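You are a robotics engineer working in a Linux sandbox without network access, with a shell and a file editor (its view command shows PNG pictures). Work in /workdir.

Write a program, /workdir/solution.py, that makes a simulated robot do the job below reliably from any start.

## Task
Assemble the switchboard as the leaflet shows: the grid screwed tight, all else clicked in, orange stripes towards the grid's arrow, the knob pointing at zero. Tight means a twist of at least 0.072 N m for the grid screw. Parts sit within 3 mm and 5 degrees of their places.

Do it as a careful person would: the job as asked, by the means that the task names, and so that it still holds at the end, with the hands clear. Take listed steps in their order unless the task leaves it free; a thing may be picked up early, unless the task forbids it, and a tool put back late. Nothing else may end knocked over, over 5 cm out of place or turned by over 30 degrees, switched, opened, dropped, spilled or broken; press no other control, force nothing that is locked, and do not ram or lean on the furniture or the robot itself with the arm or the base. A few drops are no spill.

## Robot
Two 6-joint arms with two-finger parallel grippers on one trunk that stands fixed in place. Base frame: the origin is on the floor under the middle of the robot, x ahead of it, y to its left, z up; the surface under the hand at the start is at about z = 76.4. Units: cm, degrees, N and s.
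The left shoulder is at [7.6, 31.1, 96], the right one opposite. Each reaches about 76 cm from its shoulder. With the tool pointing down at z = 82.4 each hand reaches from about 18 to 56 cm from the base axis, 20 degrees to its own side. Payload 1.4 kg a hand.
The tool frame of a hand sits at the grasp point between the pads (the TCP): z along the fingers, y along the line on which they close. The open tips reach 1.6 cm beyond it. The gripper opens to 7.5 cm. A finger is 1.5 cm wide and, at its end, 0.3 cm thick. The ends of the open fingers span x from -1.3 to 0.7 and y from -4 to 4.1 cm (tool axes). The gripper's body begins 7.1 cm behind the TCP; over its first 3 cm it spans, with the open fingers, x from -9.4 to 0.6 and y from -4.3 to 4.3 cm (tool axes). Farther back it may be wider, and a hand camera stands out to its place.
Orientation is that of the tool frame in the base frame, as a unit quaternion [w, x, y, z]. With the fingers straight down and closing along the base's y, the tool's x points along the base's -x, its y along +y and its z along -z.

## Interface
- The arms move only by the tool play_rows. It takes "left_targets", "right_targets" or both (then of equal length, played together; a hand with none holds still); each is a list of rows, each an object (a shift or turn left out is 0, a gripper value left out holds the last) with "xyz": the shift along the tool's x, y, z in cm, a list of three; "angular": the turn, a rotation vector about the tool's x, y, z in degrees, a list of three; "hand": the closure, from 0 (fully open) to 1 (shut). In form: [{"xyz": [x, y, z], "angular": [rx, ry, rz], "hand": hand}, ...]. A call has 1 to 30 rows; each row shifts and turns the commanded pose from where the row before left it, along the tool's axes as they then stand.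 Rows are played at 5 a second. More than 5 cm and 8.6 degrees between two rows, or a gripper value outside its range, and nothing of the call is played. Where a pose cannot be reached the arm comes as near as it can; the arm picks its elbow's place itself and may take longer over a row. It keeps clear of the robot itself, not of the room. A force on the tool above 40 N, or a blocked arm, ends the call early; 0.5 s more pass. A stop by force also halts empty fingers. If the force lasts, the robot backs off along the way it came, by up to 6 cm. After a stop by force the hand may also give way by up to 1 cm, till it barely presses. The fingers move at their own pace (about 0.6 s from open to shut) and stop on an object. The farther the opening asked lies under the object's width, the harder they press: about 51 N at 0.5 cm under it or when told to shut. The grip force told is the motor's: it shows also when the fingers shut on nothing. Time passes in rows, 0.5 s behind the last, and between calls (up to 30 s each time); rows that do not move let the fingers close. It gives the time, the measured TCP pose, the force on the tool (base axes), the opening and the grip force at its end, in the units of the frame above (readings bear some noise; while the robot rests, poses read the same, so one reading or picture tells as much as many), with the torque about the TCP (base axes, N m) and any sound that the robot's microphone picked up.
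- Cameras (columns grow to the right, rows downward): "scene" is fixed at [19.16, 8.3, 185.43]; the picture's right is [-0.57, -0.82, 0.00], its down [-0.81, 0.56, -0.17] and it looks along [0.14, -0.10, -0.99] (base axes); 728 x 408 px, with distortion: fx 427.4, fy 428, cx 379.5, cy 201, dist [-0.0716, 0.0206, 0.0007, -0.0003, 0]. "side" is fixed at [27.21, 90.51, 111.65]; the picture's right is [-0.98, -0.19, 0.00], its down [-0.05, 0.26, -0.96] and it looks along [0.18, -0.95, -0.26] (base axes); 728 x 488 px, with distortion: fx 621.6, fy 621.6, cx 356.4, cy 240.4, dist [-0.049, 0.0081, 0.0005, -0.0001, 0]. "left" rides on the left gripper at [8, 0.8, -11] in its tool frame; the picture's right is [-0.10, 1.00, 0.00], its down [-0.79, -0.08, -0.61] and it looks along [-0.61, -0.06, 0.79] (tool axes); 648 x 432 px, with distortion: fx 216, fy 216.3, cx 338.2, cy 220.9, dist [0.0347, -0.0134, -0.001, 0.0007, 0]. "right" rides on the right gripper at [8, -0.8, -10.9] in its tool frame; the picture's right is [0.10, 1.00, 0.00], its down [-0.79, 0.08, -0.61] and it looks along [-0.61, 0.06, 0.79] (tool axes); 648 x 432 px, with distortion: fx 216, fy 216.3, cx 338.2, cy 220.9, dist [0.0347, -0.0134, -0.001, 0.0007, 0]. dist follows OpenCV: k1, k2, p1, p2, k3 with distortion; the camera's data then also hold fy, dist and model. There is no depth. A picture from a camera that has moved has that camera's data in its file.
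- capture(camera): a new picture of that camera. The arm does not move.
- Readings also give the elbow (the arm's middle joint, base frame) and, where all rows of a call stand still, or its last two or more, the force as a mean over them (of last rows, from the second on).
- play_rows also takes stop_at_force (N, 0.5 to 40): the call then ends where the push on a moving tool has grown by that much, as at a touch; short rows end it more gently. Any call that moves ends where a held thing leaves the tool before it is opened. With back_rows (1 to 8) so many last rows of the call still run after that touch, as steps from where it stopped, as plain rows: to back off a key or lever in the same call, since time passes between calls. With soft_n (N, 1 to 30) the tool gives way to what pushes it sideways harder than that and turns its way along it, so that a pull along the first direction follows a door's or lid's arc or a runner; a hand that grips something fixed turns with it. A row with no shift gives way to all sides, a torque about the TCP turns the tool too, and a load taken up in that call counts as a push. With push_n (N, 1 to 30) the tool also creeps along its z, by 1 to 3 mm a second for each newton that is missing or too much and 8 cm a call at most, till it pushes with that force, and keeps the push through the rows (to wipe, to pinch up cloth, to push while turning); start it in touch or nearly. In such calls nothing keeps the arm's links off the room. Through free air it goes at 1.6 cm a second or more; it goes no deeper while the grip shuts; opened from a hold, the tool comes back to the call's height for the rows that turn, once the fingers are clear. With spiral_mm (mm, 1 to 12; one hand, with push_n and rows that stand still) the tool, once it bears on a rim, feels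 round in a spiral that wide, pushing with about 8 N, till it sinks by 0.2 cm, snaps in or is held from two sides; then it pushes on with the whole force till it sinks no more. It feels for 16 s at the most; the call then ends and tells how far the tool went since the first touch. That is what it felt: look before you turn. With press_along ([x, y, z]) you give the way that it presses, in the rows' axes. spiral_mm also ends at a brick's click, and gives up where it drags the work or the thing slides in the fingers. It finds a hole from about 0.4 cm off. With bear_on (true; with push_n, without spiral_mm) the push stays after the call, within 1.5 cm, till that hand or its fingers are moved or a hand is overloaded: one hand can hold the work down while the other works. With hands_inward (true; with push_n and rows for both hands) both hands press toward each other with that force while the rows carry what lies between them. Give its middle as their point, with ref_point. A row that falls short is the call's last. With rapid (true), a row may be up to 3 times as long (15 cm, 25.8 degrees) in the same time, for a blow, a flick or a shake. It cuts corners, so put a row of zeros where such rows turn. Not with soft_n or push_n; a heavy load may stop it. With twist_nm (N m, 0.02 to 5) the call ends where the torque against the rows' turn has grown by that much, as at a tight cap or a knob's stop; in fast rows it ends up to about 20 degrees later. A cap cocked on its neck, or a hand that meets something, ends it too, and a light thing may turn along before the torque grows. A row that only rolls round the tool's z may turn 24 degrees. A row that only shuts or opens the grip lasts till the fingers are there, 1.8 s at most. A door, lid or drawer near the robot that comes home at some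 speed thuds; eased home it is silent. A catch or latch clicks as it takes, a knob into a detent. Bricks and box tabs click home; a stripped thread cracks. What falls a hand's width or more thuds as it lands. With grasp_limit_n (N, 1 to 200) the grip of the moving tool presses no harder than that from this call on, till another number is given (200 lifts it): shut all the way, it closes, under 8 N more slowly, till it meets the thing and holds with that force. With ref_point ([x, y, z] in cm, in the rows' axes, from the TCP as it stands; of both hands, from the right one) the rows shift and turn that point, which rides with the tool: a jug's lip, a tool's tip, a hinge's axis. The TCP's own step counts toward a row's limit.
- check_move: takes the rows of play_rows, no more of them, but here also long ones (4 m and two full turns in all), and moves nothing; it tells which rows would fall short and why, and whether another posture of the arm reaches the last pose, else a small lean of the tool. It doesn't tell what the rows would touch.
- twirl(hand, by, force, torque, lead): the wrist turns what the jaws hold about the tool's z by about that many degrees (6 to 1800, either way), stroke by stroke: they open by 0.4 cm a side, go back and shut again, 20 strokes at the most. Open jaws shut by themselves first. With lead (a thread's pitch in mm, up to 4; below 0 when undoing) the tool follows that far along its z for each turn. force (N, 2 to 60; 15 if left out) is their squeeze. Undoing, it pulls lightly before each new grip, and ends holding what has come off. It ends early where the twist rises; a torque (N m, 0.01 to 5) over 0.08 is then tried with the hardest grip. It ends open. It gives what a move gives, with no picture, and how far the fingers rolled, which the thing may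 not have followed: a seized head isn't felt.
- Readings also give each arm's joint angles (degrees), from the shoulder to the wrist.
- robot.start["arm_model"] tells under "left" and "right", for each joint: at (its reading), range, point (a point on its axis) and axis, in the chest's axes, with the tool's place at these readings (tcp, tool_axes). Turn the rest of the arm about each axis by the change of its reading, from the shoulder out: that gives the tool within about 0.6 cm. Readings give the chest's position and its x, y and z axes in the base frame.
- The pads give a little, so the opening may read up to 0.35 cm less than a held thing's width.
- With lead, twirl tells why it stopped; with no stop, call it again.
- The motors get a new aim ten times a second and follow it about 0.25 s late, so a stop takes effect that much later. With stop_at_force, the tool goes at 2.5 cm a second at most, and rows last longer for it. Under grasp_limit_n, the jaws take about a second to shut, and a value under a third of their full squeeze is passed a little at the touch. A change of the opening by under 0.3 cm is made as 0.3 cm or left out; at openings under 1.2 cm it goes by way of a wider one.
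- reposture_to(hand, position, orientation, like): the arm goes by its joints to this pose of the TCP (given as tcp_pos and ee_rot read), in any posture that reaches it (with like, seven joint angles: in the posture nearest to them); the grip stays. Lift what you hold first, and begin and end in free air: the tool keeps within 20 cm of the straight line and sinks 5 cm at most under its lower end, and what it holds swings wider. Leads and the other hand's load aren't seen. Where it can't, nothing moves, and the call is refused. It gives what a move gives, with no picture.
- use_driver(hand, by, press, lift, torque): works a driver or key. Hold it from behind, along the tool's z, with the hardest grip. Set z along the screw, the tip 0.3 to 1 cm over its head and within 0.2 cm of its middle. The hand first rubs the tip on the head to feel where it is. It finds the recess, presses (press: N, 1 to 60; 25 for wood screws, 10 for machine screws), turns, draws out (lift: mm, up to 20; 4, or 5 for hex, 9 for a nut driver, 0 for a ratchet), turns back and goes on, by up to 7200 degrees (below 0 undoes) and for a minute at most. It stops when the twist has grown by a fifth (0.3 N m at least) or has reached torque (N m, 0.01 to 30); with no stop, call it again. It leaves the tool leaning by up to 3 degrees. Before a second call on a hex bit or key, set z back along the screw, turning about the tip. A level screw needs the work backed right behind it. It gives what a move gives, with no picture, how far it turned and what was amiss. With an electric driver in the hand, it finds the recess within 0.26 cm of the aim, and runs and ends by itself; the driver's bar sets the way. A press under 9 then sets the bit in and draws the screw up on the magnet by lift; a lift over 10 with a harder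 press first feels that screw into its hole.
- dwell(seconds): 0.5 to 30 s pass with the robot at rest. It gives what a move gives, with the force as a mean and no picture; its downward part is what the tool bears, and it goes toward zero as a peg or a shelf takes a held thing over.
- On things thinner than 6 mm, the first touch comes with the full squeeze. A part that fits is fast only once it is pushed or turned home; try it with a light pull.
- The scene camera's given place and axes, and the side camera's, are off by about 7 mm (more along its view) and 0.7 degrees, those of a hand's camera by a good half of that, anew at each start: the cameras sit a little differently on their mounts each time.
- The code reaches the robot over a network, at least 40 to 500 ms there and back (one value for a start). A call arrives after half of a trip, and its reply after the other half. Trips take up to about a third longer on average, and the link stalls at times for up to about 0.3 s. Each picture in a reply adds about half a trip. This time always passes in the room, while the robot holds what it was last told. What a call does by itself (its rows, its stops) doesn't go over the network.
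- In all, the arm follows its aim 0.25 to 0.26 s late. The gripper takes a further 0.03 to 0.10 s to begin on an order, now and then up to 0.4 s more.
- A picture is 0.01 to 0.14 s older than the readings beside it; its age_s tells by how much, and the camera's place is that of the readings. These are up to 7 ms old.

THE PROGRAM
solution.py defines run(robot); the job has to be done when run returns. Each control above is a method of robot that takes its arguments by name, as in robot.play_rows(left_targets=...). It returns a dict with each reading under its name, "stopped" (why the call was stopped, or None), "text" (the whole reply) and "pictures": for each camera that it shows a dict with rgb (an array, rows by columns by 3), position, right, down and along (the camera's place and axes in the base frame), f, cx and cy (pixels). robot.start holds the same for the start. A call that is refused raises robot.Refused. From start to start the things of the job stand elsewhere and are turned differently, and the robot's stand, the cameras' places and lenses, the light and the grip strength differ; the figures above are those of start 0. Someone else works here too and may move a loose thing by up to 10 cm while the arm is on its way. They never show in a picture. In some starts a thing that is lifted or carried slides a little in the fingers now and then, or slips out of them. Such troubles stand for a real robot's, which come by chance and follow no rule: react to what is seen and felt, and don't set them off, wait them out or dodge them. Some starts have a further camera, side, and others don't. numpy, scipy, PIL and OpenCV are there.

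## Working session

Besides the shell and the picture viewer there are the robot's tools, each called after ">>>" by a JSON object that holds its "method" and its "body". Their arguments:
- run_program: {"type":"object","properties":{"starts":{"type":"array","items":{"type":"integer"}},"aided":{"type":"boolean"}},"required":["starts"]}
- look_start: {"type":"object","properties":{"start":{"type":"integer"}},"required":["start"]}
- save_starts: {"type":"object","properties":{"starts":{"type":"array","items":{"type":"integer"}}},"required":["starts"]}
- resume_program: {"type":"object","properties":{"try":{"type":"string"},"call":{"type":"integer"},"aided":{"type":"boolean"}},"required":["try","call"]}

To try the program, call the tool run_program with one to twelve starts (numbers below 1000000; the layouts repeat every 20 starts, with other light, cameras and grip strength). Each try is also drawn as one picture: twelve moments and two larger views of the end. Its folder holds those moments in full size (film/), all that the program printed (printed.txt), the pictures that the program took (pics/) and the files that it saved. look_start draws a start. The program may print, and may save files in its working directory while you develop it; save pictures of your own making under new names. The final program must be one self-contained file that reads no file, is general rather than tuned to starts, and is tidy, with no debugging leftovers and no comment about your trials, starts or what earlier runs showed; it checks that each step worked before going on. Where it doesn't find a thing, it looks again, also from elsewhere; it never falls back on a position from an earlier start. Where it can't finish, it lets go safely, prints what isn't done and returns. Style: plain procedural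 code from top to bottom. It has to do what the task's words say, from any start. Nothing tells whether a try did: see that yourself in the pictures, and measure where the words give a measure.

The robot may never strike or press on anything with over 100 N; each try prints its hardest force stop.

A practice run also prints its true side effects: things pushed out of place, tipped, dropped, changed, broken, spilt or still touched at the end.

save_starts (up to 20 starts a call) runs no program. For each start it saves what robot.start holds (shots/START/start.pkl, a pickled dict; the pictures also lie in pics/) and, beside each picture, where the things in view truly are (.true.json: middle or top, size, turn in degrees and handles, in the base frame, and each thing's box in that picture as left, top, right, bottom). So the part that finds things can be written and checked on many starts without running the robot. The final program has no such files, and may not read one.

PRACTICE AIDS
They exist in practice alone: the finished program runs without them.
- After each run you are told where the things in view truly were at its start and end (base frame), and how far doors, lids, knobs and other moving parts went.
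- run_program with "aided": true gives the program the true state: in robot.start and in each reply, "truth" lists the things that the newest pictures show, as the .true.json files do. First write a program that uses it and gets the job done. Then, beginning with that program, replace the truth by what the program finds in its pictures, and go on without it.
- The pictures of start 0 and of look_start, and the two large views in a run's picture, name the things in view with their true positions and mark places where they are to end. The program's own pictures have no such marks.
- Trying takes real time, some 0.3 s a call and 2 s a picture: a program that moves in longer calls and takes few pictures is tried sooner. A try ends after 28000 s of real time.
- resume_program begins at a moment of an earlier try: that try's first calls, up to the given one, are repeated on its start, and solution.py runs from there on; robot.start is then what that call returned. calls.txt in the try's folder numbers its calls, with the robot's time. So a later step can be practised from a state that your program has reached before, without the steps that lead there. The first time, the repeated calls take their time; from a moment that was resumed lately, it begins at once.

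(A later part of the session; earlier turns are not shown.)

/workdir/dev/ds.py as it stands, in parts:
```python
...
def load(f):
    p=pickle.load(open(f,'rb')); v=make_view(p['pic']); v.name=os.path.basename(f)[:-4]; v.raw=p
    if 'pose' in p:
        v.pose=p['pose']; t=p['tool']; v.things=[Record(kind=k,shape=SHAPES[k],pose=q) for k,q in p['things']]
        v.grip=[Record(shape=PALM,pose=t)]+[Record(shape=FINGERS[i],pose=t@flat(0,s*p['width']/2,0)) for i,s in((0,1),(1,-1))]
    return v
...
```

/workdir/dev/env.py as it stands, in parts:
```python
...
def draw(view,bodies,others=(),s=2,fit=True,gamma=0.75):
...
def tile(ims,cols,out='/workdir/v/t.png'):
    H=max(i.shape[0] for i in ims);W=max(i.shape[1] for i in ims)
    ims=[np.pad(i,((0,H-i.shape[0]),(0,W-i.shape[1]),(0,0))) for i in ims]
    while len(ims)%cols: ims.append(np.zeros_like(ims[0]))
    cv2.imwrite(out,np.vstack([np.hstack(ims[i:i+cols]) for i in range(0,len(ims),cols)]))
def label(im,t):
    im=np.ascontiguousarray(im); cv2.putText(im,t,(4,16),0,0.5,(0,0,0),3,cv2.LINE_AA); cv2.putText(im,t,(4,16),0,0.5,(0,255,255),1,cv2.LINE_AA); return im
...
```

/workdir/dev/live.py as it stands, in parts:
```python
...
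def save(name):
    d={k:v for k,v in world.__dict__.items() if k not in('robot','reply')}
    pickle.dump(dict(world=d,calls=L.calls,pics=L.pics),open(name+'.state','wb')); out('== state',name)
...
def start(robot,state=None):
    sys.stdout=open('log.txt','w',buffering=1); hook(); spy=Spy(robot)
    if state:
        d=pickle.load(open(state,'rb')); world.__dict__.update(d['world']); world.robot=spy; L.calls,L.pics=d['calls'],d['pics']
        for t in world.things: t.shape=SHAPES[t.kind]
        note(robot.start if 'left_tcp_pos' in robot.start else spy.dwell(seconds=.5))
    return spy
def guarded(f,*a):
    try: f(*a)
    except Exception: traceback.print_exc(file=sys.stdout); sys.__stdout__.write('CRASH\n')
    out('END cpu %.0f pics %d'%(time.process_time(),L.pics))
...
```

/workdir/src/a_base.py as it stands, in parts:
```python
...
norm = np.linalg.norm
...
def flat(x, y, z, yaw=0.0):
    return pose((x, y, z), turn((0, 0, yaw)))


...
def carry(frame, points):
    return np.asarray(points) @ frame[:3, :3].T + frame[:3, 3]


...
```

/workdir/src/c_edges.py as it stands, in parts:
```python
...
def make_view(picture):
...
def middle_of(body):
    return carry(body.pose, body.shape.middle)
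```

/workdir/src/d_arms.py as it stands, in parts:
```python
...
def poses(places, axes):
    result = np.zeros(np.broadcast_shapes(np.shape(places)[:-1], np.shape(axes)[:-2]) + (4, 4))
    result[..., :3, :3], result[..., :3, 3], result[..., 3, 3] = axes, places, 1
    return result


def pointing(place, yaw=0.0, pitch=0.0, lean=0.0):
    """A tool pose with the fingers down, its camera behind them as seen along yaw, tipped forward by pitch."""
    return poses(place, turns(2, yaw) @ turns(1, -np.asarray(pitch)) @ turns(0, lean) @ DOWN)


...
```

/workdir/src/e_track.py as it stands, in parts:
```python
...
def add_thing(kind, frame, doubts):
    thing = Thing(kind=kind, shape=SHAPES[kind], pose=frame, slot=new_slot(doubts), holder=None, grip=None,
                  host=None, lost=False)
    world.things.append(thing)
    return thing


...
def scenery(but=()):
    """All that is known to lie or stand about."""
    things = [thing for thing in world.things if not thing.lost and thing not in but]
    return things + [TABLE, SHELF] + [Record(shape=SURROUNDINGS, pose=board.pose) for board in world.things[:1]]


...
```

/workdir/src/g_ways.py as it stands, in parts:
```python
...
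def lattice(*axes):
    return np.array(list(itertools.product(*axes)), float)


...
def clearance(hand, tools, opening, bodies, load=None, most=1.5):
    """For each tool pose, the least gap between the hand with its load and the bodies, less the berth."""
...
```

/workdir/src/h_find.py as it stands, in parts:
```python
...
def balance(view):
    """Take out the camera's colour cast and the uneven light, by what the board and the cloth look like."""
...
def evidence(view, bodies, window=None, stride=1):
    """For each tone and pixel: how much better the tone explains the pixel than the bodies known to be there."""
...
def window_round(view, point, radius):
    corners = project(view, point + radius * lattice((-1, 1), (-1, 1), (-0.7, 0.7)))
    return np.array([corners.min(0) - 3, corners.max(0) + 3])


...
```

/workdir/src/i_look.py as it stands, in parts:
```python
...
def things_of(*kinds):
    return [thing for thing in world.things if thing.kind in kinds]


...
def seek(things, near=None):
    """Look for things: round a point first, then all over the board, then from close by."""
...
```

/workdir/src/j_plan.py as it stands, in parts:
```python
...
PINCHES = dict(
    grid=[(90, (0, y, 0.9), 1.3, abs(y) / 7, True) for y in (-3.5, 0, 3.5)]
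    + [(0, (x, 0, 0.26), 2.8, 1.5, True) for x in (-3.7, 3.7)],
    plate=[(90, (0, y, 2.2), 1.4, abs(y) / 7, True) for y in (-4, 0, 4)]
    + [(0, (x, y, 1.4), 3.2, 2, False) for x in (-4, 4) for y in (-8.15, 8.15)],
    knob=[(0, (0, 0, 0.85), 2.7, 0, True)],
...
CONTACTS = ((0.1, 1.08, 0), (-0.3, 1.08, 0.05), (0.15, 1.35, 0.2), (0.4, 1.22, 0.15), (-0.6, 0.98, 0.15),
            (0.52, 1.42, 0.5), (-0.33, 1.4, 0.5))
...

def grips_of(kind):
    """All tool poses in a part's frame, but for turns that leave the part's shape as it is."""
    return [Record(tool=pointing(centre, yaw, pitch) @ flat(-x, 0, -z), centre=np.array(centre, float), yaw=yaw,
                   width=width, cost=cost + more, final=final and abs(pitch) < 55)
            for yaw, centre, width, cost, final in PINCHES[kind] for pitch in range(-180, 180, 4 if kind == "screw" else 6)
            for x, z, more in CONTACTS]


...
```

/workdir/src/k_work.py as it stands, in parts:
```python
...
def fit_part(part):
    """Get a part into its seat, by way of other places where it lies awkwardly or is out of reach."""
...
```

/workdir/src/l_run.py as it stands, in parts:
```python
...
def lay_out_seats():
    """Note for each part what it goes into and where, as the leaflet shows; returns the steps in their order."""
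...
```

```bash
cd /workdir && grep -n "^def " src/h_find.py | tr '\n' ';'; echo; sed -n '/^def seeds_of/,/^def offers_at/p' src/h_find.py | head -50; sed -n '/^def screw_cover/,$p' src/h_find.py
```

```text
13:def tone_of(paint, normal):;17:def spots_of(rows, columns):;21:def balance(view):;36:def evidence(view, bodies, window=None, stride=1):;69:def window_round(view, point, radius):;74:def spread_directions(count):;82:def skin_of(shape, count=700):;107:def support(shape, frames, evidences, share=1.0):;139:def relief(bodies, centre, radius, cell, spread=1):;152:def laid_down(shape, middles, axes, height_at):;160:def rough_poses(body, seed, evidences, height_at):;176:def polish(body, frame, evidences, height_at, doubts, rounds=6, count=120, share=0.5):;194:def best_poses(body, seed, evidences, height_at):;205:def seeds_of(wanted, evidences, count):;227:def covered_by(body, each):;236:def exact_support(body, evidences):;246:def explain(evidences, body):;254:def fit_outline(body, views, others, doubts):;270:def pose_doubts(body):;278:def turned_right(offer, evidences, others):;294:def screw_cover(middles, axes, sunk, eyes, rays):;310:def screw_frames(states):;317:def grey_patches(point, evidences):;327:def screw_misfit(frames, shifts, patches):;335:def fit_screw(frames_of, count, patches, camera_doubt):;350:def screw_at(seed, evidences, height_at):;366:def refit_screw(screw, view, axes, doubts):;379:def convincing(offer):;383:def offers_at(seed, wanted, evidences, bodies):;400:def search(wanted, evidences, bodies, seeds):;415:def worth(offer):;
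def seeds_of(wanted, evidences, count):
    """The places where the most of the wanted bodies' paints shows unexplained."""
    radius = np.mean([body.shape.radius for body in wanted])
    paints = np.unique(np.concatenate([body.shape.paints for body in wanted]))
    cell, corner = min(0.4, radius / 4), np.array([5.0, -75.0])
    heap, seen = np.zeros((2, int(88 / cell), int(150 / cell)), np.float32)
    for each in evidences:
        gain = each.gains[np.r_[2 * paints, 2 * paints + 1]].max(0)
        depth = np.minimum(each.depth, 200) + min(0.45 * radius, 1.6) / np.minimum(each.rays[..., 2], -0.2)
        cells = ((each.view.pose[:2, 3] + each.rays[..., :2] * depth[..., None] - corner) / cell).astype(int)
        good = (gain != 0) & (depth < 45) & ((cells >= 0) & (cells < heap.shape)).all(-1)
        np.add.at(heap, tuple(cells[good].T), np.maximum(gain[good] - 0.5, 0))
        np.add.at(seen, tuple(cells[good].T), 1)
    heap, seen = (cv2.GaussianBlur(each, (0, 0), 0.42 * radius / cell) for each in (heap, seen))
    heap, seeds = heap / (seen + 0.25), []
    while len(seeds) < count and heap.max() > 0.05:
        row, column = np.unravel_index(heap.argmax(), heap.shape)
        seeds.append(np.r_[corner + cell * (np.array([row, column]) + 0.5), BOARD_Z + 0.3 * min(radius, 4)])
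        cv2.circle(heap, (int(column), int(row)), int(1.15 * radius / cell), 0, -1)
    return seeds


def covered_by(body, each):
    """The pixels of an evidence that the body would cover, with its depth and tone at each."""
    rays, eye = each.rays.reshape(-1, 3), each.view.pose[:3, 3]
    near = np.flatnonzero(norm(np.cross(unit(rays), middle_of(body) - eye), axis=1) < body.shape.radius)
    depth, _, paint, normal = cast([body], eye, rays[near])
    met = depth < each.depth.ravel()[near] + 0.4
    return near[met], depth[met], tone_of(paint, normal)[met]


def exact_support(body, evidences):
    """Like support, but pixel by pixel, so that small markings tell."""
    total, covered = 0.0, 0
    for each in evidences:
        at, _, tone = covered_by(body, each)
        total += each.gains.reshape(len(TONES), -1)[tone, at].sum() * each.stride ** 2
        covered += len(at) * each.stride ** 2
    return total, covered


def explain(evidences, body):
    """What a body that has been found covers is no evidence for others."""
    for each in evidences:
        mask = np.zeros(each.depth.shape, np.uint8)
        mask.ravel()[covered_by(body, each)[0]] = 1
        each.gains[:, cv2.dilate(mask, np.ones((3, 3), np.uint8)) > 0] = 0


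def fit_outline(body, views, others, doubts):
def screw_cover(middles, axes, sunk, eyes, rays):
    """How much of each pixel the screws would cover. Their dark outline looks a little slimmer than they are."""
    distance, sight = norm(middles - eyes, axis=1, keepdims=True), unit(middles - eyes)
    across = unit(np.cross(sight, axes + 1e-4))
    along = np.cross(across, sight)
    a, b = (np.float32(way * distance) @ rays.T for way in (along, across))
    sine, cosine = (np.abs(np.float32(way * axes).sum(1, keepdims=True)) for way in (along, sight))
    outside = []
    for radius, middle, half in ((0.35, 0.54, 0.19), (0.14, sunk / 2, 0.74 - sunk / 2)):
        flatness = np.maximum(cosine, 0.3)
        past = np.maximum(np.abs(a - middle * sine) - half * sine + radius * (flatness - cosine), 0) / flatness
        reach = np.hypot(past, b) + 1e-6
        outside.append((reach - radius) * reach / (np.hypot(past / flatness, b) + 1e-6))
    return 0.5 - 0.5 * np.tanh(np.minimum(*outside) * 175 / np.float32(distance))


def screw_frames(states):
    """Screws' poses about their middles, from the place, the height of the lowest point, the tilt and the yaw."""
    sine, cosine = np.abs(np.sin(np.radians(states[:, 3]))), np.cos(np.radians(states[:, 3]))
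    rise = np.maximum(0.8 * cosine + 0.17 * sine, 0.4 * sine - np.minimum(0.4 * cosine, 0.8 * cosine))
    return poses(states[:, :3] + np.outer(rise, UP), turns(2, states[:, 4]) @ turns(1, states[:, 3]))


def grey_patches(point, evidences):
    """For each picture: the camera's pose, the sight lines that pass near the point, and how steel-grey each looks."""
    patches = []
    for each in evidences:
        rays, gain = unit(each.rays.reshape(-1, 3)), each.gains[2 * PAINT["steel"]].ravel()
        near = (norm(np.cross(rays, point - each.view.pose[:3, 3]), axis=1) < 1.7) & (gain != 0)
        patches.append((each.view.pose, np.float32(rays[near]), 0.5 + gain[near] / 4))
    return patches


def screw_misfit(frames, shifts, patches):
    """Cover less greyness, for screws' poses about their middles and two sideways shifts of each camera."""
    sunk = 0.65 * (frames[0, 2, 2] > 0.99 and frames[0, 2, 3] < BOARD_Z + 1)
    return np.hstack([screw_cover(frames[:, :3, 3], frames[:, :3, 2], sunk,
                                  camera[:3, 3] + shifts[:, 2 * k:2 * k + 2] @ camera[:3, :2].T, rays) - grey
                      for k, (camera, rays, grey) in enumerate(patches)])


def fit_screw(frames_of, count, patches, camera_doubt):
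    """Fit a screw whose pose follows from so many numbers, each in units of its doubt."""
    state, grey = np.zeros(count + 2 * len(patches)), np.concatenate([patch[2] for patch in patches])
    for _ in range(9):
        states = state + 0.02 * np.eye(len(state) + 1, len(state), -1)
        frames = frames_of(states[:, :count])
        miss = screw_misfit(frames, camera_doubt * states[:, count:], patches) / 0.6
        slopes = (miss[1:] - miss[0]) / 0.02
        state = state - np.linalg.solve(slopes @ slopes.T + 1.5 * np.eye(len(state)), slopes @ miss[0] + state)
    shape, cover = SHAPES["screw"], 0.6 * miss[0] + grey
    return Record(kind="screw", shape=shape, pose=frames[0] @ pose(-shape.middle), cost=miss[0] @ miss[0] + state @ state,
                  covered=cover.sum(), total=4 * cover @ (grey - 0.25),
                  share=cover @ grey / (cover @ cover + (1 - cover) @ np.maximum(2 * grey - 1, 0) + 3))


def screw_at(seed, evidences, height_at):
    """The screw that best fits the grey outlines near the seed: lying, on its head, leaning, or in the strip."""
    patches, steps, starts, found = grey_patches(seed, evidences), np.linspace(-0.5, 0.5, 5), [], []
    for tilt, lowest, leeway in ((78, 0, 2), (180, 0, 2), (40, -0.6, 15), (115, 0.6, 15)):
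        states = lattice(seed[0] + steps, seed[1] + steps, [0], [tilt], range(0, 360, 360 if tilt == 180 else 20))
        states[:, 2] = height_at(screw_frames(states) @ (0, 0, lowest, 1))
        misses = screw_misfit(screw_frames(states), np.zeros((1, 2 * len(patches))), patches)
        starts.append((states[(misses ** 2).sum(1).argmin()], (1, 1, 0.06, leeway, 50), 1 + leeway / 70))
    starts += [(np.r_[hole, 0, 0], (0.12, 0.12, 0.05, 1, 1), 0.7)
               for hole in carry(world.things[0].pose, STRIP_HOLES) if norm(hole - seed) < 1.3]
    for start, doubts, odds in starts:
        found.append(fit_screw(lambda states: screw_frames(start + states * doubts), 5, patches, 0.06))
        found[-1].cost *= odds
    return min(found, key=lambda each: each.cost)


def refit_screw(screw, view, axes, doubts):
    """The screw as one more picture shows it, given the doubts of a twist about its head along these axes."""
    head, middle = carry(screw.pose, (0, 0, 1.4)), middle_of(screw)

    def frames_of(states):
        twists = (states * doubts) @ both_axes(axes).T
        spins = Rotation.from_rotvec(np.radians(twists[:, 3:])).as_matrix()
        return poses(head + twists[:, :3] + spins @ (middle - head), spins @ screw.pose[:3, :3])

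    seen = evidence(view, scenery([screw]), window_round(view, middle, 2.2))
    return fit_screw(frames_of, 6, grey_patches(middle, [seen]), 0.015)


def convincing(offer):
    return offer.share > (0.2 if offer.kind == "driver" else 0.35) and offer.total > 0.25 * offer.covered + 3 * np.sqrt(offer.covered) + 5


def offers_at(seed, wanted, evidences, bodies):
    """The best pose near the seed for each of the wanted kinds, from the pictures that show the most there."""
    probe = Record(shape=SHAPES["knob"], pose=pose(seed))
    near = [each for each in evidences if in_picture(each.view, carry(inv(each.view.pose), seed), -20)]
    near = sorted(near, key=lambda each: -np.count_nonzero(each.gains[0].ravel()[covered_by(probe, each)[0]]))[:3]
    height_at = relief([body for body in bodies if body is not SHELF], seed,
                       2 + 1.8 * max(body.shape.radius for body in wanted), 0.2)
    if near and wanted[0].kind == "screw":
        offers = [screw_at(seed, near, height_at)]
        return [offer for offer in offers if convincing(offer)]
    offers = [offer for body in {body.kind: body for body in wanted}.values() if near
              for offer in best_poses(body, seed, near, height_at) if offer.total > 0.2 * offer.covered]
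    least = 0.5 * max((offer.total for offer in offers), default=0)
    offers = [turned_right(offer, near, bodies) for offer in offers if offer.total > least]
    return [offer for offer in offers if convincing(offer)]


def search(wanted, evidences, bodies, seeds):
    """Where the wanted bodies lie, as pairs of a body and its find, shared out so as to have the most support."""
    sites = []
    for seed in seeds:
        for offer in offers_at(seed, wanted, evidences, bodies):
            same = [site for site in sites if norm(middle_of(site[0]) - middle_of(offer)) < 0.75 * offer.shape.radius]
            same[0].append(offer) if same else sites.append([offer])
        if sum(max(offer.share for offer in site) > 0.7 for site in sites) >= len(wanted):
            break
    best = [[max((offer for offer in site if offer.kind == body.kind), key=worth, default=None) for site in sites]
            for body in wanted]
    table = np.array([[worth(offer) for offer in row] for row in best]).reshape(len(wanted), -1)
    return [(wanted[a], best[a][b]) for a, b in zip(*linear_sum_assignment(-table)) if best[a][b] is not None]


def worth(offer):
    return 0 if offer is None else offer.total * offer.share
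```

```bash
cd /workdir && sed -n '/^def balance/,/^def window_round/p' src/h_find.py; sed -n 1,16p src/h_find.py; V=1 ./lg 017 | sed -n 1,40p | cut -c1-130 | tail -22; cat >> dev/env.py <<'E'
def load_pk(f):
    d=pickle.load(open(f,'rb')); d['pic']['rgb']=cv2.imdecode(d['png'],1)[...,::-1]; v=make_view(d['pic']); v.pose=d['pose']; v.d=d
    v.bodies=[Record(kind=k,shape=SHAPES[k],pose=p) for k,p,l in d['things'] if not l]; return v
E
cat > dev/pk.py <<'E'
# pk.py RUN START n n n  : tile logged looks with overlays (env S scale, C columns, CROP x0,y0,x1,y1, RAW=1)
from env import *
d=glob.glob(f'/workdir/runs/{sys.argv[1]}*start{sys.argv[2]}')[0]; ims=[]; s=float(os.environ.get('S',1))
for n in sys.argv[3:]:
    v=load_pk(f'{d}/p{int(n):03d}.pk'); hb=[Record(shape=f,pose=v.d['tool']@flat(0,sd*v.d['width']/2,0)) for f,sd in zip(FINGERS,(1,-1))]
    im=draw(v,[] if os.environ.get('RAW') else v.bodies,hb,s) if not os.environ.get('RAW') else cv2.resize((255*(np.clip(v.rgb[...,::-1],0,255)/255)**.75).astype('u1'),None,fx=s,fy=s,interpolation=cv2.INTER_CUBIC)
    if os.environ.get('CROP'): a,b,c,e=(int(int(x)*s) for x in os.environ['CROP'].split(',')); im=im[b:e,a:c]
    ims.append(label(im,n))
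tile(ims,int(os.environ.get('C',2)))
E
cd dev && S=0.8 RAW=1 python pk.py 017 3 23 24 25 26
```

```text
def balance(view):
    """Take out the camera's colour cast and the uneven light, by what the board and the cloth look like."""
    rows, columns = (np.arange(4, size, 9) for size in view.rgb.shape[:2])
    paint = cast(view.robot + scenery(), view.pose[:3, 3], sight_lines(view, spots_of(rows, columns)))[2]
    off = (np.log(view.rgb[np.ix_(rows, columns)].reshape(-1, 3) + 6) - COLOURS[paint]) @ TO_TONE.T
    grounds = [some for some in (paint == PAINT["wood"], paint == PAINT["cloth"]) if some.sum() > 40]
    if not grounds:
        return
    usual = np.mean([np.median(off[some], axis=0) for some in grounds], axis=0)
    plain = np.any(grounds, axis=0) & (np.abs(off - usual) < (0.8, 0.08, 0.1)).all(1)
    sums = cv2.GaussianBlur(np.c_[plain * (off - usual)[:, 0], plain].reshape(len(rows), -1, 2), (0, 0), 4.5)
    light = cv2.resize(sums[..., 0] / (sums[..., 1] + 0.02), view.rgb.shape[1::-1])[..., None]
    view.rgb = np.maximum((view.rgb + 6) * np.exp(-light - inv(TO_TONE) @ usual) - 6, 0).astype(np.float32)


def evidence(view, bodies, window=None, stride=1):
    """For each tone and pixel: how much better the tone explains the pixel than the bodies known to be there."""
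    size = np.array(view.rgb.shape[1::-1])
    low, high = (np.zeros(2, int), size) if window is None else np.clip(np.rint(window).astype(int), 0, size)
    columns, rows = (np.arange(min(a, c - 2), max(b, min(a, c - 2) + 2), stride) for a, b, c in zip(low, high, size))
    rays = sight_lines(view, spots_of(rows, columns))
    depth, which, paint, normal = cast(view.robot + bodies, view.pose[:3, 3], rays)
    rgb = cv2.GaussianBlur(view.rgb, (0, 0), 0.5 * stride)[np.ix_(rows, columns)] + 6
    light, red, green = np.moveaxis(np.log(rgb) @ TO_TONE.T.astype(np.float32), -1, 0)
    grain = (1.2 * np.exp(-light)) ** 2
    tones, (hue, brighter, darker) = TONES.T[:, :, None, None], TONE_LEEWAYS.T[:, :, None, None]
    step = light - tones[0]
    likeness = np.exp(-0.5 * ((step / np.where(step > 0, brighter, darker)) ** 2
                              + ((red - tones[1]) ** 2 + 0.6 * (green - tones[2]) ** 2) / (hue ** 2 + grain)))
    known, expected = tone_of(paint, normal).reshape(light.shape), np.zeros_like(light)
    near = np.ones((1 + 2 * (2 // stride),) * 2, np.uint8)
    for tone in np.unique(known):
        alike = likeness[tone]
        if tone == 2 * PAINT["cloth"]:
            alike = np.maximum(alike, 0.6 * likeness[2 * PAINT["leaf"]])
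        expected = np.maximum(expected, alike * cv2.dilate(np.uint8(known == tone), near))
    border = cv2.morphologyEx(np.uint8(known // 2), cv2.MORPH_GRADIENT, np.ones((3, 3), np.uint8)) > 0
    gains = np.log((likeness + 0.08) / (np.maximum(expected, 0.15 * border) + 0.08))
    ground, cloth = (cv2.erode(np.uint8(np.isin(known // 2, [PAINT[name] for name in names])), near) > 0
                     for names in (("wood", "cloth"), ("cloth",)))
    grey = np.clip((0.052 - red + 0.31 * green) / 0.022, -2, 2) - cloth * np.clip((green - 0.1) / 0.02, 0, 4)
    gains[2 * PAINT["steel"]:][:2] = np.where(ground, grey, 0.5 * gains[2 * PAINT["steel"]])
    blind = np.isin(paint, (PAINT["other"], PAINT["paper"])) | (which < len(view.robot))
    gains[:, cv2.dilate(np.uint8(blind.reshape(light.shape)), near) > 0] = 0
    return Record(view=view, low=np.array([columns[0], rows[0]]), stride=stride, gains=gains,
                  depth=depth.reshape(light.shape).astype(np.float32), rays=rays.reshape(light.shape + (3,)))


def window_round(view, point, radius):


# ---------------------------------------------------------------- telling from colours what lies where
# A tone is a paint as it looks on a top face (even index) or on a side face (odd index).

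TO_TONE = np.array([[1 / 3, 1 / 3, 1 / 3], [1, -1, 0], [0, 1, -1]])
TONES = (COLOURS @ TO_TONE.T)[:, None] + [(0, 0, 0), (-0.42, 0.07, 0.08)]
TONE_LEEWAYS = np.hypot(LEEWAYS[:, None], [(0, 0, 0), (0.045, 0.2, 0.25)])
TONES[PAINT["steel"]], TONE_LEEWAYS[PAINT["steel"]] = TONES[PAINT["steel"], 0] + (0, 0.02, 0.02), LEEWAYS[PAINT["steel"]]
TONES, TONE_LEEWAYS = TONES.reshape(-1, 3).astype(np.float32), TONE_LEEWAYS.reshape(-1, 3).astype(np.float32)


def tone_of(paint, normal):
    return 2 * paint + (normal[..., 2] < 0.55)


 74 c46 plate[52.7, -23.0, 78.8] yaw 0 tilt 1 TRUE d[-0.03 -0. 0.1] yaw 0 tilt 0
 74 c46 driver[51.5, 2.6, 78.8] yaw -3 tilt 0 
 74 c46 knob[39.1, -18.5, 78.2] yaw 75 tilt 1 TRUE d[-0.09 0.02 0.15] yaw 76 tilt 0
 74 c46 rocker[37.0, 28.9, 79.1] yaw 0 tilt 0 TRUE d[-0.01 0.09 -0.16] yaw 0 tilt 0
 74 c46 rocker[37.0, 23.1, 79.1] yaw -0 tilt 1 TRUE d[0. 0.05 -0.14] yaw 0 tilt 0
 74 c46 rocker[37.0, 34.7, 79.0] yaw -0 tilt 2 TRUE d[-0.01 0.06 -0.15] yaw 0 tilt 0
 74 c46 rocker[37.0, 17.3, 79.2] yaw 1 tilt 1 TRUE d[0.01 0.07 -0.15] yaw 0 tilt 0
 74 c46 indicator[25.7, -14.1, 78.2] yaw -29 tilt 85 TRUE d[0.02 0.04 0.31] yaw -90 tilt 82
 74 c46 fuse[30.6, -21.3, 78.8] yaw 54 tilt 88 TRUE d[-0.1 0.02 -0.03] yaw -126 tilt 90
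 74 c46 socket[31.9, -29.3, 78.9] yaw 7 tilt 1 TRUE d[-0.09 0.04 0.1] yaw 6 tilt 0
 74 c46 regulator[38.8, -25.0, 79.4] yaw -4 tilt 1 TRUE d[-0.05 -0.02 -0.04] yaw -5 tilt 0
 74 c46 seek screw screw
 99 c48 . p25 r box:220/0.9
 101 c50 . p26 r box:229/0.8 gri:13/0.5
 101 c50 seek -> True
 101 c50 screw[72.0, 45.5, 76.7] yaw 18 tilt 79 TRUE d[-14.45 -47.71 1.41] yaw 0 tilt 0
 101 c50 screw[72.8, 45.3, 76.7] yaw -170 tilt 79 TRUE d[-15.16 -47.56 1.4] yaw 0 tilt 0
 101 c50 == state found
 101 c50 == state 50grid
 101 c50 FIT grid
 115 c53 . p27 l box:0/0.0
 118 c55 . p28 l box:14/0.9
```

View /workdir/v/t.png

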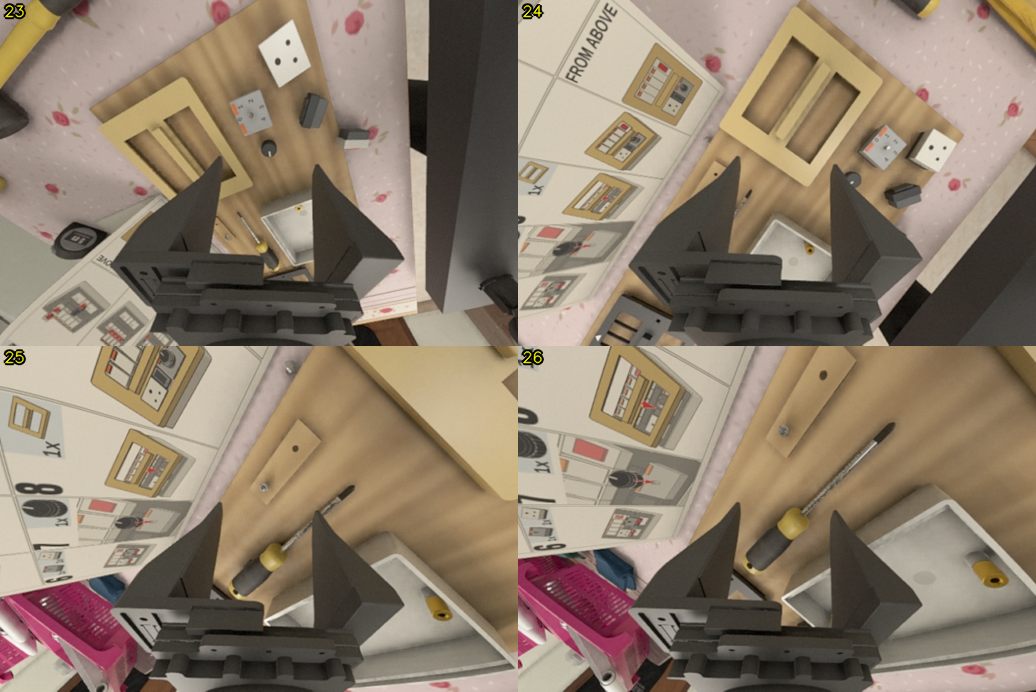

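```bash
cd /workdir && python - <<'E'
import re
def sub(f,a,b,n=1):
    s=open(f).read(); assert s.count(a)>=1,(f,a); open(f,'w').write(s.replace(a,b,n))
sub('src/h_find.py','''        good = (gain != 0) & (depth < 45) & ((cells >= 0) & (cells < heap.shape)).all(-1)''',
'''        near = depth < 45 if radius > 1 else depth * norm(each.rays, axis=-1) < 31
        good = (gain != 0) & near & ((cells >= 0) & (cells < heap.shape)).all(-1)''')
sub('src/h_find.py','''< 0.75 * offer.shape.radius]''','''< max(0.75 * offer.shape.radius, 1)]''')
sub('src/j_plan.py','''    return [Record(tool=pointing(centre, yaw, pitch) @ flat(-x, 0, -z), centre=np.array(centre, float), yaw=yaw,
                   width=width, cost=cost + more, final=final and abs(pitch) < 55)
            for yaw, centre, width, cost, final in PINCHES[kind] for pitch in range(-180, 180, 4 if kind == "screw" else 6)
            for x, z, more in CONTACTS]
''','''    grips, body = [], Record(shape=SHAPES[kind], pose=np.eye(4))
    for yaw, centre, width, cost, final in PINCHES[kind]:
        pitch, contact = lattice(range(-180, 180, 4 if kind == "screw" else 6), range(len(CONTACTS))).T
        x, z, more = np.array(CONTACTS)[contact.astype(int)].T
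        tools = pointing(centre, yaw, pitch) @ poses(-np.c_[x, 0 * x, z], np.eye(3))
        free = clearance(world.hands[0], tools, width + 0.5, [body]) > 0.07
        grips += [Record(tool=tools[k], centre=np.array(centre, float), yaw=yaw, width=width,
                         cost=cost + more[k] if free[k] else np.inf, final=final and free[k] and abs(pitch[k]) < 55)
                  for k in range(len(tools))]
    return grips
''')
sub('src/j_plan.py','''def grips_of(kind):
    """All tool poses in a part's frame, but for turns that leave the part's shape as it is."""''','''@functools.lru_cache(None)
def grips_of(kind):
    """All tool poses in a part's frame, but for turns that leave the part's shape as it is."""''')
E
head -20 src/a_base.py; cat dev/t23.py; cat dev/fake.py | head -40
```

```text
import itertools
from types import SimpleNamespace as Record

import cv2
import numpy as np
from scipy.optimize import linear_sum_assignment
from scipy.spatial import ConvexHull
from scipy.spatial.transform import Rotation

cv2.setNumThreads(1)
inv = np.linalg.inv
norm = np.linalg.norm
UP = np.array([0.0, 0.0, 1.0])


# ---------------------------------------------------------------- poses (cm and degrees)

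def turn(vector):
    """Rotation matrix of a rotation vector."""
    return cv2.Rodrigues(np.radians(np.asarray(vector, float)))[0]
# planner check on true layouts (kinematic)
from fake import *
SEATS=dict(rocker=[(3.9,y) for y in(5.2,2.6,0,-2.6)],fuse=[(-3.9,0)],indicator=[(3.9,-5.2)],socket=[(-3.9,3.9)],regulator=[(-3.9,-3.9)])
def true_world(n):
    fresh(n); B=truth_bodies(start_truth(n)); B.sort(key=lambda b:b.kind!='board'); T=start_truth(n)
    for b in B:
        fr=b.pose
        if b.kind=='screw' and b.tilt>5:
            t=min((t for t in T if t['name']=='grid screw'),key=lambda t:norm(middle_of(b)-t['centre'])); az=AZ.get((n,t['tilt'],t['yaw']),t['yaw']+127)
            R=turn((0,0,az))@turn((0,b.tilt,0)); fr=pose(middle_of(b)-R@b.shape.middle,R)
        add_thing(b.kind,fr,np.ones(6)*.1)
    add_thing('driver',world.things[0].pose@flat(7.5,0,0),np.ones(6)*.1)
    for t in world.things[1:]:
        low=carry(t.pose,t.shape.corners)[:,2].min()
        if low<TABLE_Z: t.pose=shifted(t.pose,(0,0,TABLE_Z-low))
AZ={(5,78,-9):118,(10,78,37):268,(15,78,55):288,(15,78,-89):39,(16,78,64):296,(16,78,-132):-5,(19,78,-49):185,(8,113,79):212,(9,30,-45):125,(10,108,-1):206}
if __name__=='__main__':
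  for n in map(int,sys.argv[1:]):
    true_world(n); box,grid=the('box')[0],the('grid')[0]; G=box.pose@flat(0,0,3.1); t0=time.time(); out=[]
    jobs=[(grid,G)]+[(s,G@flat(0,y,.1)) for s,y in zip(the('screw'),(7.8,-7.8))]
    for k in SEATS: jobs+=[(t,G@flat(x,y,-.88)) for t,(x,y) in zip(the(k),SEATS[k])]
    jobs+=[(the('knob')[0],G@flat(-3.9,-3.9,1.95)),(the('plate')[0],G@flat(0,0,-.07))]
    for part,seat in jobs:
        o=part.kind[:3]
        for k in range(4):
            p=plan_move(part,seat)
            if p is None: o+=' !!NONE'; break
            tl=angle_between((part.pose@p.grip)[:3,2],-UP)
            if p.home: o+=f" {p.hand.name[0]}{tl:.0f}>H{angle_between((seat@p.spin@p.grip)[:3,2],-UP):.0f}:{p.cost:.1f}"; break
            o+=f" {p.hand.name[0]}{tl:.0f}>({p.rest[0,3]:.0f},{p.rest[1,3]:.0f})t{angle_between(p.rest[:3,2],UP):.0f}"; part.pose=p.rest
        else: o+=' !!LOOP'
        part.pose=seat; out.append(o)
    print(n,f'{time.time()-t0:.0f}s',*out,sep='|')
# a kinematic stand-in for the robot, for checking planning code without the simulator
from xp import *
class Fake:
    class Refused(Exception): pass
    def __init__(s,n):
        s.start=pickle.load(open(f'/workdir/shots/{n}/start.pkl','rb')); s.start['truth']=start_truth(n); s.r=dict(s.start); s.r['text']=''; s.r['stopped']=None; s.rows=0
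    def play_rows(s,**kw):
        r=dict(s.r)
        for h in('left','right'):
            T=pose(r[h+'_tcp_pos'],quat(r[h+'_ee_rot']))
            for row in kw.get(h+'_targets',[]):
                assert norm(row.get('xyz',0))<=5 and norm(row.get('angular',0))<=8.6
                T=T@pose(row.get('xyz',(0,0,0)),turn(row.get('angular',(0,0,0)))); r['time']=round(r['time']+.2,1)
                if 'hand' in row: r[h+'_width']=7.5*(1-row['hand'])
            r[h+'_tcp_pos']=T[:3,3]; r[h+'_ee_rot']=np.roll(Rotation.from_matrix(T[:3,:3]).as_quat(),1)
        r['time']+=.5; s.r=r; return r
def fresh(n):
    world.hands.clear(); world.things.clear(); world.doubt=np.zeros((0,0)); meet_robot(Fake(n)); return world.hands
```

```bash
cd /workdir && sed -i '1i import functools' src/a_base.py && sed -i 's/(90, (0, y, 0.9), 1.3/(90, (0, y, 1.0), 1.3/; s/(90, (0, y, 2.2), 1.4/(90, (0, y, 2.27), 1.4/' src/j_plan.py && cd dev && (python t23.py 3 15 & python t23.py 4 9; wait)
cat > /workdir/solution.py <<'E'
import sys; sys.path.insert(0,'/workdir/dev')
from live import *
def go(spy):
    board=world.things[0]
    env.seek(things_of('screw'),carry(board.pose,(15.5,-7,0))); save('found')
    P=lay_out_seats()
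    for p in P[:3]:
        if not env.fit_part(p): return
    save('screws')
def run(robot): guarded(go,start(robot,'/workdir/runs/017_start3/found.state'))
E
cd /workdir; sed -n 48,52p runs/017_start3/calls.txt | cut -c1-100
```

```text
4|19s|gri l12>H12:1.0|scr l20>H20:1.1|scr r20>H20:1.2|roc l6>H6:0.7|roc l6>H6:0.8|roc l6>H6:0.8|roc l6>H6:0.9|fus l12>(30,21)t90 l48>H42:4.2|ind r18>(30,-9)t0 r0>H0:1.1|soc r6>(32,-9)t0 l6>H6:0.8|reg r6>H6:0.9|kno r12>H12:0.7|pla r6>H6:1.4
9|20s|gri l12>H12:2.3|scr r46>(38,-11)t78 l50>H28:1.8|scr r32>H32:3.6|roc l18>H18:1.2|roc l6>H6:1.3|roc l12>H12:1.7|roc l18>H18:2.0|fus r15>(40,19)t90 l48>(39,18)t0 l6>H6:1.0|ind r36>(39,-20)t0 r18>H18:1.4|soc r6>H6:1.6|reg r6>H6:1.1|kno r6>H6:0.9|pla r36>H36:5.6
3|24s|gri l6>H6:1.3|scr r24>H24:2.0|scr r40>(35,-13)t78 l42>H36:2.7|roc l6>H6:0.9|roc l6>H6:1.0|roc l0>H0:1.1|roc l6>H6:1.3|fus r0>(36,-13)t90 l42>(35,18)t0 l6>H6:0.8|ind r2>(36,-12)t90 r54>H36:3.3|soc r0>H0:1.2|reg r6>H6:0.8|kno r12>H12:0.8|pla r6>H6:1.5
15|18s|gri l36>H36:5.4|scr r46>(42,8)t78 r50>H28:2.0|scr r42>(42,-2)t78 r50>H28:1.9|roc r24>H24:2.4|roc r30>H30:3.1|roc l6>(32,0)t0 r18>H18:0.9|roc l6>(32,0)t0 r18>H18:0.9|fus r30>(32,0)t0 r6>H6:0.9|ind r54>H36:2.7|soc r18>H18:1.1|reg r18>H18:0.9|kno r18>H18:0.8|pla !!NONE
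48 99.1 s capture
49 101.1 s play_rows
50 101.3 s capture
51 111.0 s play_rows
52 115.1 s play_rows
```

>>> {"method": "resume_program", "body": {"try": "017_start3", "call": 50, "aided": true}}

```text
start 3: the program ran to its end; ended at 337 s after 116 calls; force stops 0; side effects: none; picture: runs/018_start3/film.png
truly, at the start (base frame, cm): surface box middle [39.5, 2.0, 79.1], turned -90.0 degrees; module grid middle [53.0, 26.5, 78.8], turned -90.0 degrees; grid screw middle [58.5, -2.8, 78.1], turned -90.0 degrees; grid screw middle [62.7, -11.0, 77.2], turned -62.0 degrees; rocker switch module middle [38.0, 17.0, 79.0], turned -90.0 degrees; rocker switch module middle [38.0, 22.8, 79.0], turned -90.0 degrees; rocker switch module middle [38.0, 28.6, 79.0], turned -90.0 degrees; rocker switch module middle [38.0, 34.4, 79.0], turned -90.0 degrees; red indicator module middle [26.5, -14.4, 78.2], turned 180.0 degrees; black fuse module middle [31.3, -21.6, 78.5], turned 144.0 degrees; three-pin module middle [32.6, -29.6, 78.7], turned -84.0 degrees; fan regulator module middle [39.5, -25.4, 79.1], turned -95.0 degrees; regulator knob middle [39.8, -18.9, 78.1], turned -14.0 degrees; face plate middle [53.5, -23.5, 78.7], turned -90.0 degrees; switchboard kit board middle [45.0, 2.0, 77.2], turned -90.0 degrees; cross screwdriver middle [52.5, 1.9, 78.8], turned -90.0 degrees
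truly, at the end (base frame, cm): surface box middle [39.0, 1.9, 79.1], turned -90.0 degrees; module grid middle [38.9, 1.8, 81.1], turned -90.0 degrees; grid screw middle [58.5, -2.8, 78.1], turned -90.0 degrees; grid screw middle [62.7, -11.0, 77.2], turned -62.0 degrees; rocker switch module middle [38.0, 17.0, 79.0], turned -90.0 degrees; rocker switch module middle [38.0, 22.8, 79.0], turned -90.0 degrees; rocker switch module middle [38.0, 28.6, 79.0], turned -90.0 degrees; rocker switch module middle [38.0, 34.4, 79.0], turned -90.0 degrees; red indicator module middle [26.5, -14.4, 78.2], turned 180.0 degrees; black fuse module middle [31.3, -21.6, 78.5], turned 144.0 degrees; three-pin module middle [32.6, -29.6, 78.7], turned -84.0 degrees; fan regulator module middle [39.5, -25.4, 79.1], turned -95.0 degrees; regulator knob middle [39.8, -18.9, 78.1], turned -14.0 degrees; face plate middle [53.5, -23.5, 78.7], turned -90.0 degrees; switchboard leaflet middle [74.0, 2.0, 89.7], turned -90.0 degrees; cross screwdriver middle [52.5, 2.0, 78.8], turned -89.0 degrees
truly, parts that move: right tool box catch turns from 0 (shut) to 100 (open) degrees: 0 at the start, 0 to 0 on the way, 0 at the end
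```

```bash
cd /workdir && ./lg 018
```

```text
 0 c50 seek screw screw
 106 c54 . p28 r box:255/0.7 gri:14/0.4
 106 c54 seek -> True
 106 c54 screw[61.9, -10.3, 77.2] yaw 175 tilt 180 TRUE d[-0.08 -0.03 0.05] yaw 28 tilt 180
 106 c54 screw[57.6, -2.2, 78.1] yaw -0 tilt 0 TRUE d[-0.05 0.04 0.02] yaw 0 tilt 0
 106 c54 == state found
 106 c54 == state 54grid
 106 c54 FIT grid
 119 c57 . p29 l box:0/0.0
 122 c59 inspect True grid[52.0, 26.9, 78.8] yaw 0 tilt 0 TRUE d[0.01 0.09 -0.1] yaw 0 tilt 0
 122 c59 plan left HOME cost 1.0 tilt 6 hold 6 w1.3 open 2.9 pad [0.15 1.35] away [0. 0. 3.5]
 135 c69 take True w 1.31 g 51.1 slip [0.09 0. 0.1 -0.04 -0.01 -0.06] TRUE d[0.03 -0.01 -0.15] yaw 0 tilt 0
 153 c86 line_up True off [0.02 0.04 0.91 -0.09 -0.12 0.06] TRUE d[0.09 0.07 0.05] yaw 0 tilt 1
 158 c88 press 4 False F [-1.01 0.6 2.87] w 1.29 h 0.32
 175 c89 said: the left tool went since the first touch: [-0.66, -0.35, -0.46]
 175 c89 press 8 spiral_mm False F [0.14 -0.5 7.81] w 1.31 h -0.12
 178 c92 . p38 l box:302/1.0 gri:526/0.7 MISSED indicator
 178 c92 put_home True off [-0.1 -0.09 -0.01 0.03 0.01 -0.03] TRUE d[-0. -0.01 0.07] yaw 0 tilt 0
 178 c92 FIT grid -> True cpu 12
 178 c92 == state 92screw
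 178 c92 FIT screw
 188 c95 . p39 r box:120/0.9 pla:139/0.5
 192 c97 . p40 r box:0/0.0
 192 c97 inspect True screw[61.9, -10.5, 77.3] yaw 170 tilt 178 TRUE d[-0.07 -0.1 0.02] yaw 28 tilt 180
 192 c97 plan right stage cost 7.5 tilt 39 hold 140 w0.3 open 2.0 pad [0.15 1.35] away [0. 0. 3.5] rest [33.1 -12.58 77.48] 78
 203 c100 . p41 r box:0/0.0
 203 c100 refit 0.76 cov 56 [0.65 0.07 0.07 -0.15 0.41 0.09]
 205 c103 . p42 r box:0/0.0
 205 c103 refit 0.50 cov 14 [0.35 0.01 0.05 -0.16 0.14 0.09]
 207 c104 take False w 1.94 g 0.0
 211 c106 . p43 r boa:81/0.5 box:117/0.9 pla:151/0.5
 215 c108 . p44 r box:0/0.0
 215 c108 inspect True screw[61.8, -10.5, 77.3] yaw -177 tilt 178 TRUE d[-0.05 -0.09 0.03] yaw 28 tilt 180
 215 c108 plan right stage cost 7.7 tilt 38 hold 140 w0.3 open 1.2 pad [0.15 1.35] away [0. 0. 3.5] rest [33.1 -12.58 77.48] 78
 224 c110 . p45 r box:0/0.0
 224 c110 refit 0.77 cov 65 [0.6 0.17 0.06 -0.11 0.45 0.05]
 227 c113 . p46 r box:0/0.0
 227 c113 refit 0.62 cov 17 [0.32 0.14 0.05 -0.25 0.22 0.18]
 229 c114 take False w 1.29 g 0.1
 236 c118 . p48 r box:0/0.0
 236 c118 inspect True screw[61.8, -10.5, 77.3] yaw -170 tilt 177 TRUE d[-0.04 -0.1 0.05] yaw 28 tilt 180
 236 c118 plan right stage cost 7.7 tilt 37 hold 140 w0.3 open 2.0 pad [0.15 1.35] away [0. 0. 3.5] rest [33.1 -11.08 77.48] 78
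 246 c120 . p49 r box:0/0.0
 246 c120 refit 0.79 cov 66 [0.6 0.07 0.06 0.05 0.44 -0.11]
 248 c123 . p50 r box:0/0.0
 248 c123 refit 0.50 cov 13 [0.39 0.1 0.06 -0.19 0.28 0.14]
 250 c124 take False w 1.96 g 0.1
 257 c128 . p52 r box:0/0.0
 257 c128 inspect True screw[61.9, -10.5, 77.3] yaw -151 tilt 177 TRUE d[-0.03 -0.1 0.05] yaw 28 tilt 180
 257 c128 plan right stage cost 7.7 tilt 38 hold 140 w0.3 open 2.0 pad [0.4 1.22] away [0. 0. 3.5] rest [33.1 -11.08 77.48] 78
 268 c131 . p53 r box:0/0.0
 268 c131 refit 0.78 cov 73 [0.58 0.12 0.05 -0.12 0.41 -0.07]
 270 c134 . p54 r box:0/0.0
 270 c134 refit 0.66 cov 23 [0.35 0.05 0.05 -0.34 0.07 0.22]
 272 c135 take False w 1.99 g 0.0
 279 c139 . p56 r box:0/0.0
 279 c139 inspect True screw[61.9, -10.5, 77.2] yaw -171 tilt 179 TRUE d[-0.02 -0.14 0.08] yaw 28 tilt 180
 279 c139 plan right stage cost 8.1 tilt 39 hold 140 w0.3 open 2.0 pad [0.4 1.22] away [0. 0. 3.5] rest [33.1 -11.08 77.48] 78
 291 c143 . p57 r box:0/0.0
 291 c143 refit 0.73 cov 58 [0.7 -0.04 0.07 -0.06 0.43 0.]
 294 c146 . p58 r box:0/0.0
 294 c146 refit 0.52 cov 14 [0.34 -0.11 0.05 0.07 0.16 -0.04]
 296 c147 take False w 1.92 g 0.0
 303 c151 . p60 r box:0/0.0
 303 c151 inspect True screw[61.8, -10.5, 77.3] yaw -169 tilt 178 TRUE d[0.01 -0.13 0.07] yaw 28 tilt 180
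 303 c151 plan right stage cost 7.7 tilt 42 hold 136 w0.3 open 2.0 pad [0.4 1.22] away [0. 0. 3.5] rest [33.1 -11.08 77.48] 78
 312 c153 . p61 r box:0/0.0
 312 c153 refit 0.72 cov 46 [0.76 -0.09 0.09 -0.01 0.52 -0.06]
 314 c155 . p62 r box:0/0.0
 314 c155 refit 0.20 cov 7 [0.26 -0.06 0.04 0.09 0.38 -0.11]
 316 c156 take False w 1.98 g 0.1
 323 c160 . p64 r box:0/0.0
 323 c160 inspect True screw[61.8, -10.5, 77.3] yaw -164 tilt 178 TRUE d[0.02 -0.1 0.07] yaw 28 tilt 180
 323 c160 plan right stage cost 9.2 tilt 38 hold 140 w0.3 open 2.0 pad [0.4 1.22] away [0. 0. 3.5] rest [33.1 -12.58 77.48] 78
 333 c162 . p65 r box:0/0.0
 333 c162 refit 0.79 cov 71 [0.61 0.15 0.06 -0.07 0.42 -0.03]
 335 c165 . p66 r box:0/0.0
 335 c165 refit 0.52 cov 14 [0.39 0.07 0.06 -0.23 0.28 0.11]
 337 c166 take False w 1.98 g 0.1
 337 c166 FIT screw -> False cpu 47
 337 c166 END cpu 47 pics 66
```

```bash
cd /workdir/dev && S=2 CROP=200,100,480,330 C=2 python pk.py 018 3 40 41 42 43
```

```text
(no output)
```

View /workdir/v/t.png

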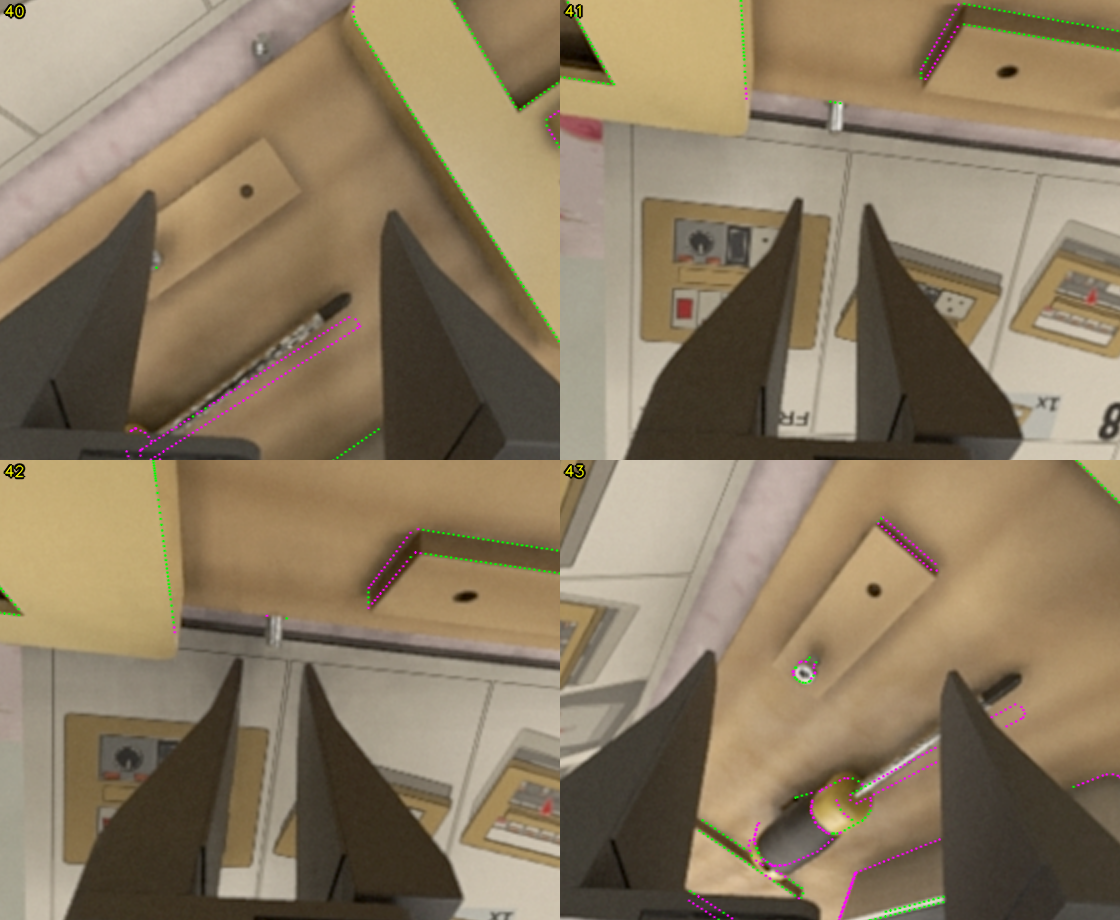

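```bash
cd /workdir/dev && cat >> env.py <<'E'
def world_from(v):
    world.things.clear(); world.doubt=np.zeros((0,0))
    for k,p,l in v.d['things']: add_thing(k,p,np.ones(6)*.1).lost=l
    t=v.d['tool']; v.robot=[Record(shape=PALM,pose=t)]+[Record(shape=f,pose=t@flat(0,sd*v.d['width']/2,0)) for f,sd in zip(FINGERS,(1,-1))]
E
cat > t30.py <<'E'
from env import *
ims=[]
for n in (40,41,42):
    v=load_pk(f'/workdir/runs/018_start3/p{n:03d}.pk'); world_from(v); s=max(things_of('screw'),key=lambda t:middle_of(t)[0]); balance(v)
    w=window_round(v,middle_of(s),3.2); e=evidence(v,scenery([s]),w); g=e.gains[2*PAINT['steel']]; a,b=e.low
    im=np.clip(v.rgb[b:b+g.shape[0],a:a+g.shape[1],::-1],0,255).astype('u1'); gi=np.clip(128+60*g,0,255).astype('u1')[...,None].repeat(3,2); gi[g==0]=(200,0,0)
    ims+=[cv2.resize(x,(330,330),interpolation=cv2.INTER_NEAREST) for x in (im,gi)]
tile(ims[::2]+ims[1::2],3)
E
python t30.py
```

```text
(no output)
```

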